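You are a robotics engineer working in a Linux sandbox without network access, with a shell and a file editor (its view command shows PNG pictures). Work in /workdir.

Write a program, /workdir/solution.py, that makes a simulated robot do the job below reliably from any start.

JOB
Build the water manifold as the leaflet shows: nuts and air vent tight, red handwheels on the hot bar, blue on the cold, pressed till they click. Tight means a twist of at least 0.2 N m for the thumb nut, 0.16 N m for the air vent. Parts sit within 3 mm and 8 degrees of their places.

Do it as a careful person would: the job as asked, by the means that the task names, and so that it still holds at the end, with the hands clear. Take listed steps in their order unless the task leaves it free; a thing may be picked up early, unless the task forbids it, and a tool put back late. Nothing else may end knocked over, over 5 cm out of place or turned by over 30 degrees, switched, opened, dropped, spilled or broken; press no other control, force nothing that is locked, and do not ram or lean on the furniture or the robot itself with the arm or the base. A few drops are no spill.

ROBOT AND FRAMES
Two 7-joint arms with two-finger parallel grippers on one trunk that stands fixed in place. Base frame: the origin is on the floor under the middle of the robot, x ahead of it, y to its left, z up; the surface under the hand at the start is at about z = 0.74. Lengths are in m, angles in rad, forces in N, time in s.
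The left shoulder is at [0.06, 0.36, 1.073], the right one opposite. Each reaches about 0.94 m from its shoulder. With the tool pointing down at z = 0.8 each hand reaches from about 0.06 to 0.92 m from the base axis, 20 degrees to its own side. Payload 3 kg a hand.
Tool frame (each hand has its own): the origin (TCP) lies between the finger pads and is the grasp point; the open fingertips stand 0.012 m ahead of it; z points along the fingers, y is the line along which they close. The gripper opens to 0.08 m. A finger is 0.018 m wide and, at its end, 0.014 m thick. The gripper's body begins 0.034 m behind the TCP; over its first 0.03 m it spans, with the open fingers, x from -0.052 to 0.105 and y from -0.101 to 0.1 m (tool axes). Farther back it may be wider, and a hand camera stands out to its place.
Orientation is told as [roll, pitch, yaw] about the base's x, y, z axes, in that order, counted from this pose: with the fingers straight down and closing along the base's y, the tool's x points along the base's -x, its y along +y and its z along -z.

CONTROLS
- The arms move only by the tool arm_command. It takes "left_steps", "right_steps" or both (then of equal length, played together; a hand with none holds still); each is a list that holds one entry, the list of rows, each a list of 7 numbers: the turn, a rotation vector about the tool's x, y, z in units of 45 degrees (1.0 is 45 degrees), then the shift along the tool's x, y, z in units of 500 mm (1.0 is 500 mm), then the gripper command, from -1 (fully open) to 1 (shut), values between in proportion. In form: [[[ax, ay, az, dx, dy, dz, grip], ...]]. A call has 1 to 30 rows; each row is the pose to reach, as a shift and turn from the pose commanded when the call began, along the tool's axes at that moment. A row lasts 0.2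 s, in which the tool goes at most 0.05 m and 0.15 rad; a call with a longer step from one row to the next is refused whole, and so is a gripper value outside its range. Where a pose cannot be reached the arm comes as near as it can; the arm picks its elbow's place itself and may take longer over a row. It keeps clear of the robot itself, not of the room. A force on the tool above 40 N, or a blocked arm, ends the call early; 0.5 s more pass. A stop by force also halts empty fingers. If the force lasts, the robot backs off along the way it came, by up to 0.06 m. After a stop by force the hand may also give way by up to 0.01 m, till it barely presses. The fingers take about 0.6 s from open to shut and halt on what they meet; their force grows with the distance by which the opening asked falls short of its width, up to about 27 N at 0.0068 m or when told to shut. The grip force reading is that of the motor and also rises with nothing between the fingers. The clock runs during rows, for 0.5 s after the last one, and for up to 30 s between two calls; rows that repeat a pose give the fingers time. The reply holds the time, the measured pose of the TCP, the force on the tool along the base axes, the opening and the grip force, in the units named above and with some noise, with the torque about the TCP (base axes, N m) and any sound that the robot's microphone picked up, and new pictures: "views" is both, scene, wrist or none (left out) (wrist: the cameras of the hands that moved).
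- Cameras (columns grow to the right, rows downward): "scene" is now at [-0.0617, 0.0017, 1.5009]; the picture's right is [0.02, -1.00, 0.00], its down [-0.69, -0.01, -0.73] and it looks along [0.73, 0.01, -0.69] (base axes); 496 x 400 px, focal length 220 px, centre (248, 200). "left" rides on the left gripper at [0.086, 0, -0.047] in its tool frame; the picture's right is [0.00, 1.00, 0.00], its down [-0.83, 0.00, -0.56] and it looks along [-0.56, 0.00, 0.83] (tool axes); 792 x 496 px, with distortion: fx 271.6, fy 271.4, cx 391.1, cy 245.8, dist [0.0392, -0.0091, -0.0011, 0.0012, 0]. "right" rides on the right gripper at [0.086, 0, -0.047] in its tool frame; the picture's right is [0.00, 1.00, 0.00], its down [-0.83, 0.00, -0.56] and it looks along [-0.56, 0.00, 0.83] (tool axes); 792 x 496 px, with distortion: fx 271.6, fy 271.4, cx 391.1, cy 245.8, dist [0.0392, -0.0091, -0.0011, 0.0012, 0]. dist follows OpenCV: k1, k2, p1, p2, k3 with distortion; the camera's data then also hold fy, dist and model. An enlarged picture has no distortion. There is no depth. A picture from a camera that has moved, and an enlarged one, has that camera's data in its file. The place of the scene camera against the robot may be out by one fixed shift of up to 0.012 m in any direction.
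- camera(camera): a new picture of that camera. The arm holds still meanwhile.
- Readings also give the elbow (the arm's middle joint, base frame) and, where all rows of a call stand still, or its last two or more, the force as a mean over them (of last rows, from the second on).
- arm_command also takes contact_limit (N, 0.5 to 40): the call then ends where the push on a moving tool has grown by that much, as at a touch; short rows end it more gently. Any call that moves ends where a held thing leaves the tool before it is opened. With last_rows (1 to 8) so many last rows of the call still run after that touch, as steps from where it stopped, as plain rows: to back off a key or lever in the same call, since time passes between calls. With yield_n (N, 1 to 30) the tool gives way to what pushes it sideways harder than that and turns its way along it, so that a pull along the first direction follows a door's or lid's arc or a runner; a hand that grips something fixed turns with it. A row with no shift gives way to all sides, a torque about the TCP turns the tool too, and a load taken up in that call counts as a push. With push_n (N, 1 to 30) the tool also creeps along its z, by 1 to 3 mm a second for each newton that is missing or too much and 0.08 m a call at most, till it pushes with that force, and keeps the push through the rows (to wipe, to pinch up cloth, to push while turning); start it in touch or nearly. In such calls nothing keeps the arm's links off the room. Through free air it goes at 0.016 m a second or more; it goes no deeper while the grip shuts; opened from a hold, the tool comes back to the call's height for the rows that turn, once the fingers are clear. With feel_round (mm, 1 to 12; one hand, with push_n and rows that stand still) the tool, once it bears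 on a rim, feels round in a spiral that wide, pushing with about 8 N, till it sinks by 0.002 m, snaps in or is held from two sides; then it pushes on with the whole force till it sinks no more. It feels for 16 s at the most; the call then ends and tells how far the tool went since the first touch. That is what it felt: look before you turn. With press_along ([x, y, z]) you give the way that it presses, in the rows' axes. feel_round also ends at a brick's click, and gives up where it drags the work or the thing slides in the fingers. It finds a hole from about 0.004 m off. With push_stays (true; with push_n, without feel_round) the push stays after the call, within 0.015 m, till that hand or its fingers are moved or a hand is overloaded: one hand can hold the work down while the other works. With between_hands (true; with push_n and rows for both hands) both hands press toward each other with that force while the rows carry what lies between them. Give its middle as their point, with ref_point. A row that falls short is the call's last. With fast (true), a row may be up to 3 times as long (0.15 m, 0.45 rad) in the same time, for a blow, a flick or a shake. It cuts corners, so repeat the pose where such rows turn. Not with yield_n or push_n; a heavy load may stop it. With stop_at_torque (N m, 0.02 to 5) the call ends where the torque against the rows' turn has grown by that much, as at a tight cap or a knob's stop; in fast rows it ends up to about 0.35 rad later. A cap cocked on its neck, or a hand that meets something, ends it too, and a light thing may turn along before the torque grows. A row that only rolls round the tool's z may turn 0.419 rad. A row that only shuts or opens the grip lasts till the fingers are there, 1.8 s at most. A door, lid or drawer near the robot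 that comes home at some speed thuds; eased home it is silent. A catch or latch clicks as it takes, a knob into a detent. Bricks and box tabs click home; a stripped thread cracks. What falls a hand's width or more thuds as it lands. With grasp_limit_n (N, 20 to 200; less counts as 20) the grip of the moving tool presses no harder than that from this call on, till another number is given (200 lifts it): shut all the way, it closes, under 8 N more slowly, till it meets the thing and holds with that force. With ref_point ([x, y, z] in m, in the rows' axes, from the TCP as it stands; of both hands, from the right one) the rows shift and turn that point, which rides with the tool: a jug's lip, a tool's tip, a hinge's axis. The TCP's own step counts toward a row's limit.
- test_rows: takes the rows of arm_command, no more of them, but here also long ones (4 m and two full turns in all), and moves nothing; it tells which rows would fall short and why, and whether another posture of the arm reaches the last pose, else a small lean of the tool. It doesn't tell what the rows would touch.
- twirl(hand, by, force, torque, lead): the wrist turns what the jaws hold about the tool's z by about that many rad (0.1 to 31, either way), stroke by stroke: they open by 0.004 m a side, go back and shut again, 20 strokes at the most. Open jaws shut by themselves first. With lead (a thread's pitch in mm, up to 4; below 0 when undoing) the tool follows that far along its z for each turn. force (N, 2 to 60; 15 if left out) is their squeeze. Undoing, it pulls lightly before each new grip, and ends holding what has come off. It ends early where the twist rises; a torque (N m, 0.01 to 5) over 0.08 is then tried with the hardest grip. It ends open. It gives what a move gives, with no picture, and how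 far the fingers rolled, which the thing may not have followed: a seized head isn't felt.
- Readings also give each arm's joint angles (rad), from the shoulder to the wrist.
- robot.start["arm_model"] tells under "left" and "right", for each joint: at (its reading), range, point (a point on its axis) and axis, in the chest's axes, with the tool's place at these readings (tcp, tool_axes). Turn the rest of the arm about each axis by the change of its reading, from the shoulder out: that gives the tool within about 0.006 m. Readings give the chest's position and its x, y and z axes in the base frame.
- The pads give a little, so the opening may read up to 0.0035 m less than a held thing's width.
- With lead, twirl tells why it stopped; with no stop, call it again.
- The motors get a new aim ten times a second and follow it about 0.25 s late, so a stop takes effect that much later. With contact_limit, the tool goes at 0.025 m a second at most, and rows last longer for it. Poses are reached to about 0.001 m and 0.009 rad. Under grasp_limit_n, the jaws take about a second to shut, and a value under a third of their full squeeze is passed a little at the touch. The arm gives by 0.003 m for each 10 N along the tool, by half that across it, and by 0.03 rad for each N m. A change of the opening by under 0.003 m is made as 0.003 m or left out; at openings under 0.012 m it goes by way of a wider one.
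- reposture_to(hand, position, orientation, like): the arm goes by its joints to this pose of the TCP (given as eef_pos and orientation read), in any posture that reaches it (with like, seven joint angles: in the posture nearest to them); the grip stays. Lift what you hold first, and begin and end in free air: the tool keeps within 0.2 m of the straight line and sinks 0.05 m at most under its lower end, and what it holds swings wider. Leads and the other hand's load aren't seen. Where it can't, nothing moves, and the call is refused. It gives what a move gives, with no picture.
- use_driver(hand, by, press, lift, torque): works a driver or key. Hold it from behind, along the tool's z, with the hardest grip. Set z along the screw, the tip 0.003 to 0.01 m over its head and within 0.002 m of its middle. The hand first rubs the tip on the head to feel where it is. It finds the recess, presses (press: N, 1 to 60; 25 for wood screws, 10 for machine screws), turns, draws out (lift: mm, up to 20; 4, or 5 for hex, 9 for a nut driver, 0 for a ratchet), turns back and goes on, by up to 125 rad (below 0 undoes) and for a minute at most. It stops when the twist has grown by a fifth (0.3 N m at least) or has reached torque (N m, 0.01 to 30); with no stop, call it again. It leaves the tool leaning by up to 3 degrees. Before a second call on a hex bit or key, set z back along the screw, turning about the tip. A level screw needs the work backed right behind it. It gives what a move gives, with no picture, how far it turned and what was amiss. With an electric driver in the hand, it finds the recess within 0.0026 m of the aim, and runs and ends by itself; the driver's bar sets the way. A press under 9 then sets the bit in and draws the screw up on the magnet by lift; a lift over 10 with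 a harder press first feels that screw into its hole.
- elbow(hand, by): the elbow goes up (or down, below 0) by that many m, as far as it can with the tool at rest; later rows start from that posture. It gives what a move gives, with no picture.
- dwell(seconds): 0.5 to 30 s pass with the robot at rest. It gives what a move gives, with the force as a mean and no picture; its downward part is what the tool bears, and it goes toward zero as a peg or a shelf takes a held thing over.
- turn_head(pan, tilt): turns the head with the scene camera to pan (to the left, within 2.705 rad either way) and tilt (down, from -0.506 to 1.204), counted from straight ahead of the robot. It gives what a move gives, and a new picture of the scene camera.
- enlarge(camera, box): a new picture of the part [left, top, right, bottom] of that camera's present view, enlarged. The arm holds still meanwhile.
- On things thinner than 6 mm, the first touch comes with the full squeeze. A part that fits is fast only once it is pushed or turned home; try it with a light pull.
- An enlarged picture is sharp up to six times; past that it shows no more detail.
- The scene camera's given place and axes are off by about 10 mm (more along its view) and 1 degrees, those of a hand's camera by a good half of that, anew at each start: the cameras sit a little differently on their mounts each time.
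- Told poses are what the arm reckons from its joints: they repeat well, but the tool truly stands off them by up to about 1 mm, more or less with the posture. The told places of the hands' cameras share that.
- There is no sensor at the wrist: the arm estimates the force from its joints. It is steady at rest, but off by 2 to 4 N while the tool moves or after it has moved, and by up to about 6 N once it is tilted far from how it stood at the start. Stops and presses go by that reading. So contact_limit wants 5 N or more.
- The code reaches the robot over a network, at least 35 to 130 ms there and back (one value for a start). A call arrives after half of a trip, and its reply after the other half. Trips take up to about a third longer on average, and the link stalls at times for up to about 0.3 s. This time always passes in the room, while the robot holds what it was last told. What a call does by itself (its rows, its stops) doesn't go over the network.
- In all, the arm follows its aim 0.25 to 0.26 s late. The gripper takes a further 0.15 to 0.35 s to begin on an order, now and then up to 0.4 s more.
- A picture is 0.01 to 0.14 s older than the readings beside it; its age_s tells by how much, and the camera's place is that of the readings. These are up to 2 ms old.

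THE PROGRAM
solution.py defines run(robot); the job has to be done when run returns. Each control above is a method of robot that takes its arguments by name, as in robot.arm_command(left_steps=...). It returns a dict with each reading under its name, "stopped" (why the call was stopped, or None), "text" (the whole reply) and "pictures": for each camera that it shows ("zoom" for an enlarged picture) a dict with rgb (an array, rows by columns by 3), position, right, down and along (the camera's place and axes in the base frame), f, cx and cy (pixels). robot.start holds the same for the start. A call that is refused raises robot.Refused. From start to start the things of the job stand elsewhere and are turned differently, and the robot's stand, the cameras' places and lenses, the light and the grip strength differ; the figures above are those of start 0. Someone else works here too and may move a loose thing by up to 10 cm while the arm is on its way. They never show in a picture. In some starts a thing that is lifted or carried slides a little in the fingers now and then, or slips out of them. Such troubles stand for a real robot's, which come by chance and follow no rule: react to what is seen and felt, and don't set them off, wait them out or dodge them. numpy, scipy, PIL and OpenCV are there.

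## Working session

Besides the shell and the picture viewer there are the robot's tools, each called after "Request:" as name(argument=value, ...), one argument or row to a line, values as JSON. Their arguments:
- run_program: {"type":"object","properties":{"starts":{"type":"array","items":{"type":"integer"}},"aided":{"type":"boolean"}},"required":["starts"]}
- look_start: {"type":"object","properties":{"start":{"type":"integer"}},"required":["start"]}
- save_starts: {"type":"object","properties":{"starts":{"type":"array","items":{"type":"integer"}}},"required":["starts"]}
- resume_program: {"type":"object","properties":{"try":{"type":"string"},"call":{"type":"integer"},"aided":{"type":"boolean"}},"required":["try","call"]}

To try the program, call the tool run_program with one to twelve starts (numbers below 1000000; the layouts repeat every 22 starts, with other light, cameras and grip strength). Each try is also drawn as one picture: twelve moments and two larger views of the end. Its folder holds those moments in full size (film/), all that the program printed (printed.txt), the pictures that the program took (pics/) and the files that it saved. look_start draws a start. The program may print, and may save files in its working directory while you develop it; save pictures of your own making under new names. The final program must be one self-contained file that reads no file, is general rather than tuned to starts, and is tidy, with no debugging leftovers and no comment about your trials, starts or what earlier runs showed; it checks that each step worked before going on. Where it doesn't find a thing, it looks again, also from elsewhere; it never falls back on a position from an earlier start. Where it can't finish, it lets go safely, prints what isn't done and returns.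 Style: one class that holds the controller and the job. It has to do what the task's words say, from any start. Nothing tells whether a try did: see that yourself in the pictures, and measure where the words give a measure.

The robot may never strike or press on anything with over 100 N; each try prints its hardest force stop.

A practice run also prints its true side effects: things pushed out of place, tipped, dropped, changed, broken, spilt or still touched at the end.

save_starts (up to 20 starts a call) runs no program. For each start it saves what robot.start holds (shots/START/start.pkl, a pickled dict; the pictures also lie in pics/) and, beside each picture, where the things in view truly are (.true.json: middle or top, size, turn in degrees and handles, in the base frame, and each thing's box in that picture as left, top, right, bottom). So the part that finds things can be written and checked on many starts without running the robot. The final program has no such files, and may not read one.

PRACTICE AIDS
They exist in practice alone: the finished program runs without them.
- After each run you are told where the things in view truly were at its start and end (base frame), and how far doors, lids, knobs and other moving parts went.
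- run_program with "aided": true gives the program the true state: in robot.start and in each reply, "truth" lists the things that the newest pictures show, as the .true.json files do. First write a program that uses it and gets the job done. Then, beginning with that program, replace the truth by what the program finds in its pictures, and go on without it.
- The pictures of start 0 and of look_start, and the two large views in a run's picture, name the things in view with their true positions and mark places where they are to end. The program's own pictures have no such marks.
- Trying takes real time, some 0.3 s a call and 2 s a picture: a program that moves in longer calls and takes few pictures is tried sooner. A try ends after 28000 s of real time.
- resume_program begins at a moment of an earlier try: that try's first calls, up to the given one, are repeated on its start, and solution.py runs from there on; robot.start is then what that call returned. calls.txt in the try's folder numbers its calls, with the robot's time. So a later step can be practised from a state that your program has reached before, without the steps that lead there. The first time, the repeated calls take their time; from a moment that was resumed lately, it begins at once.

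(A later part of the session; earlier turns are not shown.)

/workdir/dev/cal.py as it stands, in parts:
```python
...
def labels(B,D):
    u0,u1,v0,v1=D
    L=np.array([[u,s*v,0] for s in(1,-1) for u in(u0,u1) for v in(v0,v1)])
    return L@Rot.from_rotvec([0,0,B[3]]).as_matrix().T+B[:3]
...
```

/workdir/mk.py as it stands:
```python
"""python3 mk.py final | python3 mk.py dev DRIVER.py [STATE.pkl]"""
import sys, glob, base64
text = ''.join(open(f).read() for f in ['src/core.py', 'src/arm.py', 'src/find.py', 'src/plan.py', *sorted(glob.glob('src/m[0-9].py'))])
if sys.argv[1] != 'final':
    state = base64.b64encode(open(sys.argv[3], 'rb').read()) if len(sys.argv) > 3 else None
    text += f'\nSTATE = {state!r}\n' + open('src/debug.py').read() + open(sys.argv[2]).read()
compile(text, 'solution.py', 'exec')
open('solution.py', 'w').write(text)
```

```bash
cd /workdir && cat src/find.py
```

```text
# ---------------------------------------------------------------- finding things

TABLE, FRONT = 0.74, 0.55  # the height of the table's top and the place of its near edge
CELL = 2 * MM
FLOOR_PLAN = np.stack(np.meshgrid(np.arange(0.5, 1.0, CELL), np.arange(-0.7, 0.76, CELL), [0.0],
                                  indexing="ij"), -1)[:, :, 0]
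LABELS = {"red": oblong((-80, 80), (38, 62), 12) * MM, "blue": oblong((-80, 80), (-62, -38), 12) * MM}
BAR_TOP = [oblong((-89, 89), (-15.5, 15.5), 31.8)]
BANDS = np.array([(x, y, 31.9) for x in (-86, 86) for y in (-12, -6, 0, 6, 12)])

# What a thing shows from above: its edges, its colour and spots that have it, the turns to try.
TOPS = {
    "board": ([oblong((-153, 186), (-91.5, 91.5), 12)], None, None, np.arange(-2.3, -0.8, 0.02)),
    "hot bar": (BAR_TOP, "reddish", BANDS, np.arange(0, 3.14, 0.025)),
    "cold bar": (BAR_TOP, "bluish", BANDS, np.arange(0, 3.14, 0.025)),
    "clamp": ([oblong((-72.4, 72.4), (-12, 12), 18), ring(4.7, 18)[::3]], "steel",
              np.outer([-60, -40, -20, 20, 40, 60], X), np.arange(0, 3.14, 0.04)),
    "holder": ([oblong((-75, 75), (-50, 50), 15)], "brass", ring(35, 0)[::4], np.arange(0, 3.14, 0.04)),
    "nut": ([ring(13.3, 13.6), ring(4.4, 13.6)], "brass", ring(9, 0)[::4], [0]),
    "vent": ([ring(13.5, 40), ring(5.5, 40)[::2]], "dark", ring(1.5, 0)[::10], [0]),
    "insert": ([ring(11.2, 27.5)], "brass", ring(8.5, 0)[::4], [0]),
    "red wheel": ([ring(16, 15.5)], "red", ring(11, 0)[::4], [0]),
    "blue wheel": ([ring(16, 15.5)], "blue", ring(11, 0)[::4], [0]),
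}
BAND_FACES = np.array([(BANDS - 16 * Z) @ turn(step * np.pi / 2 * X) + 16 * Z for step in range(4)]).reshape(8, -1, 3)
WHEEL_HALVES = ring(8, 11).reshape(2, -1, 3)
PAINT = {"hot bar": ("reddish", BAND_FACES), "cold bar": ("bluish", BAND_FACES),
         "red wheel": ("red", WHEEL_HALVES), "blue wheel": ("blue", WHEEL_HALVES)}
SLOTS = np.array([(x, y, 2.3) for x in (-50, 0, 50) for y in (-25, 25)]) * MM
STOCK = {"hot bar": 1, "cold bar": 1, "holder": 1, "clamp": 2, "red wheel": 3, "blue wheel": 3,
         "vent": 1, "nut": 2, "insert": 6}
LEVELS = np.array([0, 13, 35, 58]) * MM
# Shifts and turns that leave a long part looking much the same.
VARIANTS = [*((0.008 * step * X, turn(end * Z)) for step in range(-9, 10) for end in (0, np.pi)),
            *((0 * X, turn(end * Z) @ turn(step * np.pi / 2 * X)) for step in (1, 2, 3) for end in (0, np.pi)),
            *((0.007 * step * way, UPRIGHT) for step in (-2, -1, 1, 2) for way in (Y, Z)),
            *((0 * X, turn(step * way)) for step in (-2, -1, 1, 2) for way in (0.25 * X, 0.06 * Y, 0.05 * Z))]


def table_tint(view):
    pixels = project(view, FLOOR_PLAN[40:230:5, 100:650:5] + TABLE * Z)
    return np.median(sample(view.tint, pixels)[in_picture(view, pixels)], axis=0)


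def has_colour(tint, colour):
    """Where a tint, counted from that of the table, is of this colour."""
    light, redder, yellower = np.moveaxis(tint, -1, 0)
    return {"red": (redder > 0.6) & (yellower < 0.3), "blue": redder + yellower < -0.6,
            "reddish": (redder > 0.25) & (redder - yellower > 0.25), "bluish": redder + yellower < -0.25,
            "brass": (redder + yellower > 0.42) & (yellower > 0.18) | (light > 0.15) & (yellower > 0.04),
            "steel": (np.abs(redder + yellower) < 0.2) & (light > -0.7), "dark": light < -0.7}[colour]


def has_paint(view, kind, pose):
    """Whether a thing shows the colour that tells it from its like, on one of its patches at least."""
    if kind not in PAINT:
        return True
    colour, patches = PAINT[kind]
    tint = sample(view.tint, project(view, carry(pose, patches * MM))) - view.white
    return has_colour(tint, colour).mean(1).max() > 0.7


def wrong_way_up(view, kind, pose):
    """Whether a wheel shows its dark bore where this pose has its cap, or the other way round."""
    facing = unit(view.eye - pose[:3, 3]) @ pose[:3, 2]
    if not kind.endswith("wheel") or abs(facing) < 0.55:
        return False
    rings = [project(view, carry(pose, ring(radius, 17 * (facing > 0)) * MM)) for radius in (2, 9)]
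    middle, rim = np.median(sample(view.tint, np.array(rings))[..., 0], axis=1)
    return (middle < rim - 0.4) == (facing > 0)


def covered(view, things, level):
    """The pixels that these things take up, as far as they stand out over a level."""
    mask = np.zeros(view.rgb.shape[:2], np.uint8)
    for solid in (carry(each.pose, solid) for each in things for solid in SHAPES[each.kind].solids):
        if solid[:, 2].max() > TABLE + level + 3 * MM:
            pixels = project(view, solid).clip(-9000, 9000)
            cv2.fillConvexPoly(mask, cv2.convexHull(np.rint(pixels).astype(np.int32)), 1)
    return mask


def side_of(kind, pose):
    """What a round part that lies in this pose shows from above, told as in TOPS."""
    solids = [carry(pose, solid) / MM for solid in SHAPES[kind].solids]
    loops = [oblong(*np.c_[solid.min(0), solid.max(0)][:2], pose[2, 3] / MM) for solid in solids]
    spots = (loops[0] + loops[0].mean(0)) / 2
    return loops, "brass" if kind == "vent" else TOPS[kind][1], spots, np.arange(0, 6.28, 0.15)


def candidates(view, kind, known, level=0.0, lying=False):
    """Rough poses on a level over the table, away from known things, that look most like such a thing."""
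    stance = resting(kind, LYING, 0 * Z) if lying else frame()
    loops, colour, spots, turns = side_of(kind, stance) if lying else TOPS[kind]
    pixels = project(view, FLOOR_PLAN + (TABLE + level + loops[0][0, 2] * MM) * Z)
    blur = 0.3 * np.linalg.norm(pixels[120, 350] - pixels[120, 351]).clip(2, 8)
    tint = sample(cv2.GaussianBlur(view.tint, (0, 0), blur), pixels) - view.white
    shown = in_picture(view, pixels) & (sample(covered(view, known, level), pixels) == 0)
    shown = cv2.erode(shown.astype(np.uint8), np.ones((3, 3))).astype(np.float32)
    slopes = np.gradient(tint, axis=(0, 1))
    strengths = [np.linalg.norm(np.cos(way) * slopes[1] - np.sin(way) * slopes[0], axis=2)
                 for way in np.arange(8) * np.pi / 8]
    layers = [np.maximum(strengths[k] - strengths[k - 4], 0) for k in range(8)]
    layers = [layer / (layer + 0.04) for layer in layers] + [has_colour(tint, colour or "dark")]
    layers = [np.pad(layer * shown, 110).astype(np.float32) for layer in layers]
    points, ways = [], []
    for loop in loops:
        for start, end in zip(loop, np.roll(loop, -1, 0)):
            pieces = int(np.linalg.norm(end - start) / (3 if lying else 10)) + 1
            points += [start + (end - start) * (k + 0.5) / pieces for k in range(pieces)]
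            ways += [heading(end - start)] * pieces
    rows, columns = shown.shape

    def mean(places, which):
        total = np.zeros(shown.shape, np.float32)
        for (i, j, _), k in zip(np.rint(places * MM / CELL).astype(int) + 110, which):
            total += layers[k][i:i + rows, j:j + columns]
        return total / len(places)

    best, best_turn = np.zeros(shown.shape), np.zeros(shown.shape)
    for angle in turns:
        axes = turn(angle * Z)
        merit = mean(np.array(points) @ axes.T, np.rint((np.array(ways) + angle) * 8 / np.pi).astype(int) % 8)
        if colour:
            merit *= 0.3 + 0.7 * mean(spots @ axes.T, [8] * len(spots))
        best_turn[merit > best] = angle
        best = np.maximum(best, merit)
    found = []
    while len(found) < 3 and best.max() > 0.2:
        i, j = np.unravel_index(best.argmax(), best.shape)
        found.append(frame(FLOOR_PLAN[i, j] + (TABLE + level) * Z, turn(best_turn[i, j] * Z)) @ stance)
        best[max(i - 7, 0):i + 8, max(j - 7, 0):j + 8] = 0
    if kind.endswith("bar"):
        found += [spun(pose, np.pi * Z) for pose in found]
    return found


def ranked(trials):
    """Pairs of a pose and its support, the best first."""
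    return sorted(trials, key=lambda trial: -trial[1])


def settle(view, kind, pose, doubt=2 * MM, blockers=()):
    """The pose of a thing that rests about here, and how well the view bears it out."""
    swivel = 2 * doubt / extent(kind) * (kind not in ROUND or abs(pose[2, 2]) < 0.9)
    slack = [doubt, doubt, 0.3 * MM, 0, 0, swivel]
    return fit([view], SHAPES[kind], pose, slack, blockers, frame(middle_of(kind, pose)))


def empty_slots(things):
    """The places for inserts in the holder, as far as none of these things stands in them."""
    slots = [each.pose @ frame(slot) for each in things if each.kind == "holder" for slot in SLOTS]
    return [slot for slot in slots if all(gap(slot, each.pose) > 0.012 for each in things)]


def spot_things(view, wanted, known, earlier):
    """Finds the wanted number of each kind of thing, the large ones first.

    For those that the view doesn't show, the places where they were seen earlier are kept."""
    found = []
    for kind, count in wanted.items():
        slots = empty_slots(known + found) if kind == "insert" else []
        poses = [pose for pose, support in (settle(view, kind, slot) for slot in slots) if support > 0.6]
        while len(poses) < count:
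            others = known + found + [thing(kind, pose) for pose in poses]
            trials = [settle(view, kind, pose) for pose in candidates(view, kind, others)]
            trials = [(pose, support) for pose, support in trials
                      if support > 0.6 and has_paint(view, kind, pose) and pose[0, 3] > FRONT + 0.015]
            if not trials:
                break
            poses.append(ranked(trials)[0][0])
        unseen = [each.pose for each in earlier
                  if each.kind == kind and all(gap(each.pose, pose) > 0.02 for pose in poses)]
        poses += sorted(unseen, key=lambda pose: -gap(pose, view.camera))
        found += [thing(kind, pose) for pose in poses[:count]]
    return found


def strays(view, kind, known, seat):
    """Where a part that has got away may have come to rest: groups of rough poses, the likeliest first."""
    poses = [pose for level in LEVELS for lying in {False, kind in ROUND}
             for pose in candidates(view, kind, known, level, lying)]
    trials = [settle(view, kind, pose) for pose in poses] + [settle(view, kind, seat, blockers=screens(known))]
    groups = []
    for pose, support in ranked(trials):
        if support > 0.3 and has_paint(view, kind, pose) and stretch(pose) < 0.9:
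            ray = unit(middle_of(kind, pose) - view.eye)
            group = next((group for group in groups if np.linalg.norm(group.ray - ray) < 0.04), None)
            if group is None:
                groups.append(group := SimpleNamespace(ray=ray, poses=[]))
            group.poses.append(pose)
    return [group.poses for group in groups]


def odd_stances(kind, axes):
    """Ways in which a part may lie aslant or toppled, in two lots, the likelier first."""
    if kind in ROUND:
        return [[turn(step * np.pi / 5 * Z) @ turn(tilt * Y) for tilt in tilts for step in range(10)]
                for tilts in ((0.4, 0.8), (1.25, 1.57, 2.2))]
    ends, slope = (0, np.pi) if kind.endswith("bar") else (0,), 0.018 / extent(kind)
    return [[turn((heading(axes[:, 0]) + end) * Z) @ turn(step * slope * Y) @ turn(angle * X)
             for end in ends for step in range(-2, 3) for angle in angles]
            for angles in ((0, -0.4, 0.4), (-0.9, 0.9, -1.57, 1.57, np.pi))]


def recognise(views, kind, guesses, blockers):
    """The pose near these rough ones, either way up and perhaps aslant, that close views bear out best."""
    sway = 5 * MM / extent(kind)
    level = [3 * MM, 3 * MM, 5 * MM, 0, 0, sway]
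    aslant = [2 * MM] * 3 + [sway] * 3 if kind in ROUND else [3 * MM, 4 * MM, 5 * MM, 0.12, sway, sway]
    heart = middle_of(kind, frame()) if kind in ROUND else SHAPES[kind].solids[0].mean(0)

    def trial(axes, near, slack):
        middle = carry(near, heart)
        pose = frame(middle - axes @ heart, axes)
        pivot = frame(middle, axes if slack is aslant else UPRIGHT)
        pose, support = fit(views, SHAPES[kind], pose, slack, blockers, pivot)
        support -= 0.2 * sum(wrong_way_up(view, kind, pose) for view in views)
        support -= 0.3 * (footing(kind, pose)[2] < TABLE - 3.5 * MM)
        return pose, support - 0.08 * (slack is aslant and kind in ROUND and abs(pose[2, 2]) > 0.98)

    flips = (0, -0.27, np.pi) if kind in ROUND else (0,)
    trials = ranked(trial(guess[:3, :3] @ turn(flip * Y), guess, level) for guess in guesses for flip in flips)
    trials = ranked(trials + [trial(pose[:3, :3], pose, aslant) for pose, _ in trials[:6]])
    for stances in odd_stances(kind, trials[0][0][:3, :3]):
        if trials[0][1] < 0.6:
            trials = ranked(trials + [trial(axes, trials[0][0], aslant) for axes in stances])
            trials = ranked(trials + [trial(pose[:3, :3], pose, aslant) for pose, _ in trials[:2]])
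    for _ in range(0 if kind in ROUND else 6):
        best, support = trials[0]
        trials = ranked(trials + [trial(best[:3, :3] @ axes, best @ frame(shift), aslant) for shift, axes in VARIANTS])
        if trials[0][1] < support + 0.02:
            break
    pose, support = trials[0]
    clearance = footing(kind, pose)[2] - TABLE
    return raised(pose, -clearance * (clearance < 2 * MM)), support


def leaflet_foot(view):
    """The leaflet's pose, from the long straight step between table and paper, and how clearly that is seen."""
    grid = np.stack(np.meshgrid(np.arange(-0.13, 0.13, CELL), np.arange(-0.42, 0.42, 0.005), [0], indexing="ij"), -1)
    trials = []
    for angle in np.arange(-0.45, 0.45, 0.01):
        places = carry(frame((0.99, 0.04, TABLE), turn(angle * Z)), grid[:, :, 0])
        pixels = project(view, places)
        light = sample(view.tint, pixels)[..., 0]
        step = ((light[5:] - light[:-5]) / 0.15).clip(-1, 1) * in_picture(view, pixels[5:])
        merit = cv2.blur(step, (83, 1), borderType=cv2.BORDER_CONSTANT)
        i, j = np.unravel_index(merit.argmax(), merit.shape)
        trials.append((frame(places[i + 2, j], turn(angle * Z)), merit[i, j]))
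    return ranked(trials)[0]


def label_corners(view, colour):
    """Pixels of the corners of the board's label of this colour, or None if it isn't seen whole."""
    mask = has_colour(cv2.GaussianBlur(view.tint, (0, 0), 1) - view.white, colour)
    patches = cv2.findContours(mask.astype(np.uint8), cv2.RETR_EXTERNAL, cv2.CHAIN_APPROX_SIMPLE)[0]
    patches = sorted(patches, key=cv2.contourArea, reverse=True)[:12]
    for halves in itertools.combinations_with_replacement(patches, 2):  # the lettering may cut a label in two
        hull = cv2.convexHull(np.vstack(halves))
        place = sight(view, hull[:, 0], TABLE + 12 * MM) / MM
        width, length = sorted(cv2.minAreaRect(place[:, :2].astype(np.float32))[1])
        quads = (cv2.approxPolyDP(hull, error, True)[:, 0] for error in np.arange(1, 12, 0.5))
        quad = next((quad for quad in quads if len(quad) == 4), None)
        filled = min(map(cv2.contourArea, halves)) > 0.2 * cv2.contourArea(hull)
        if (140 < length < 182 and 16 < width < 31 and place[:, 0].max() < 960 and filled and quad is not None
                and in_picture(view, quad, 7).all()):
            return sharp_corners(view.rgb[..., 0].astype(np.float32) - view.rgb[..., 1 + (colour == "blue")], quad)
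    return None


def sharp_corners(image, quad):
    """The corners of a four-sided patch, to a fraction of a pixel."""
    lines, depths = [], np.arange(-6, 6.01, 0.25)
    for start, end in zip(quad, np.roll(quad, -1, 0)):
        across = unit(end - start)[::-1] * [1, -1]
        stations = start + np.linspace(0.12, 0.88, 40)[:, None] * (end - start)
        profiles = sample(image, stations[:, None] + depths[:, None] * across)
        first, last = profiles[:, :6].mean(1), profiles[:, -6:].mean(1)
        offsets = 0.25 * ((profiles - last[:, None]) / (first - last + 1e-3)[:, None]).sum(1) - 6.125
        edge = stations + offsets.clip(-6, 6)[:, None] * across
        dx, dy, x, y = cv2.fitLine(edge.astype(np.float32), cv2.DIST_WELSCH, 1.0, 0.001, 0.001)[:, 0].astype(float)
        lines.append([-dy, dx, dy * x - dx * y])
    corners = np.cross(np.roll(lines, 1, 0), lines)
    return corners[:, :2] / corners[:, 2:]


def board_from_labels(view):
    corners = [label_corners(view, colour) for colour in LABELS]
    if any(quad is None for quad in corners):
        return None
    red, blue = (sight(view, quad, TABLE + 12 * MM).mean(0) for quad in corners)
    return frame((red + blue) / 2 - 12 * MM * Z, turn((heading(red - blue) - np.pi / 2) * Z))


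def solve_mount(views, board):
    """Where a camera sits on its hand, from views of the labels in many attitudes.

    Gives the mount, the board's pose and the misfit in pixels."""
    sightings = []
    for index, view in enumerate(views):
        for colour, model in LABELS.items():
            corners = label_corners(view, colour)
            if corners is not None:
                expected = project(view, carry(board, model))
                gaps = (expected - expected.mean(0))[:, None] - (corners - corners.mean(0))
                sightings.append((index, model, corners[np.linalg.norm(gaps, axis=2).argmin(1)]))
    if len({index for index, _, _ in sightings}) < len(views) - 2:
        return MOUNT, board, np.inf

    def nudge(amounts):
        return frame(amounts[:3], turn(amounts[3:6]))

    def unpack(values):
        return MOUNT @ nudge(values), board @ frame(values[6:9], turn(values[9] * Z)), values[10:].reshape(-1, 6)

    def misfits(values):
        mount, place, play = unpack(values)
        errors = [project(SimpleNamespace(camera=views[index].hand @ nudge(play[index]) @ mount,
                                          lens=views[index].lens), carry(place, model)) - corners
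                  for index, model, corners in sightings]
        return np.r_[np.ravel(errors) / 0.2, np.ravel(play / np.repeat([0.4 * MM, 0.001], 3))]

    best = least_squares(misfits, np.zeros(10 + 6 * len(views)), loss="soft_l1", x_scale=1e-3, max_nfev=40)
    best = least_squares(misfits, best.x, loss="cauchy", x_scale=1e-3, max_nfev=40)
    return *unpack(best.x)[:2], 0.2 * np.median(np.abs(best.fun[:8 * len(sightings)]))
```

```bash
cd /workdir && python3 mk.py final && wc -l solution.py && python3 - <<'E'
import ast,re,collections
src=open('solution.py').read(); tree=ast.parse(src)
defs=[]
for n in ast.walk(tree):
    if isinstance(n,ast.FunctionDef): defs.append(n.name)
for n in tree.body:
    if isinstance(n,ast.Assign):
        for t in n.targets:
            defs+= [x.id for x in ast.walk(t) if isinstance(x,ast.Name)]
    if isinstance(n,(ast.Import,ast.ImportFrom)): defs+=[a.asname or a.name for a in n.names]
uses=collections.Counter()
for n in ast.walk(tree):
    if isinstance(n,ast.Name) and isinstance(n.ctx,ast.Load): uses[n.id]+=1
    if isinstance(n,ast.Attribute) and isinstance(n.ctx,ast.Load): uses[n.attr]+=1
print('unused', [d for d in defs if not uses[d]])
for f in ast.walk(tree):
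    if isinstance(f,ast.FunctionDef):
        loads={x.id for x in ast.walk(f) if isinstance(x,ast.Name) and isinstance(x.ctx,ast.Load)}
        names={x.id for x in ast.walk(f) if isinstance(x,ast.Name) and isinstance(x.ctx,ast.Store)}|{a.arg for a in f.args.args}
        un=names-loads-{'_','self'}
        if un: print(f.name,un)
attrs={n.attr for n in ast.walk(tree) if isinstance(n,ast.Attribute) and isinstance(n.ctx,ast.Store)}
print('attrs', [a for a in attrs if not uses[a]])
E
```

```text
1680 solution.py
unused ['run', '__init__']
attrs []
```

```bash
cd /workdir && python3 - <<'E'
s=open('src/core.py').read()
doc='''"""Builds the water manifold in the leaflet's order: bars, clamps, nuts, air vent, inserts, handwheels.

The hand cameras are first calibrated on the mounting board's labels. Each part is then found by laying a model
of its edges onto the pictures, and is measured again before it is taken, in the fingers and at its seat.
A pose is a 4 x 4 matrix in the base frame, in metres; the sizes of parts are written in millimetres.
"""

'''
if not s.startswith('"""'): open('src/core.py','w').write(doc+s)
E
python3 mk.py dev dev/d_all.py && head -8 solution.py
```

```text
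"""Builds the water manifold in the leaflet's order: bars, clamps, nuts, air vent, inserts, handwheels.

The hand cameras are first calibrated on the mounting board's labels. Each part is then found by laying a model
of its edges onto the pictures, and is measured again before it is taken, in the fingers and at its seat.
A pose is a 4 x 4 matrix in the base frame, in metres; the sizes of parts are written in millimetres.
"""

import functools
```

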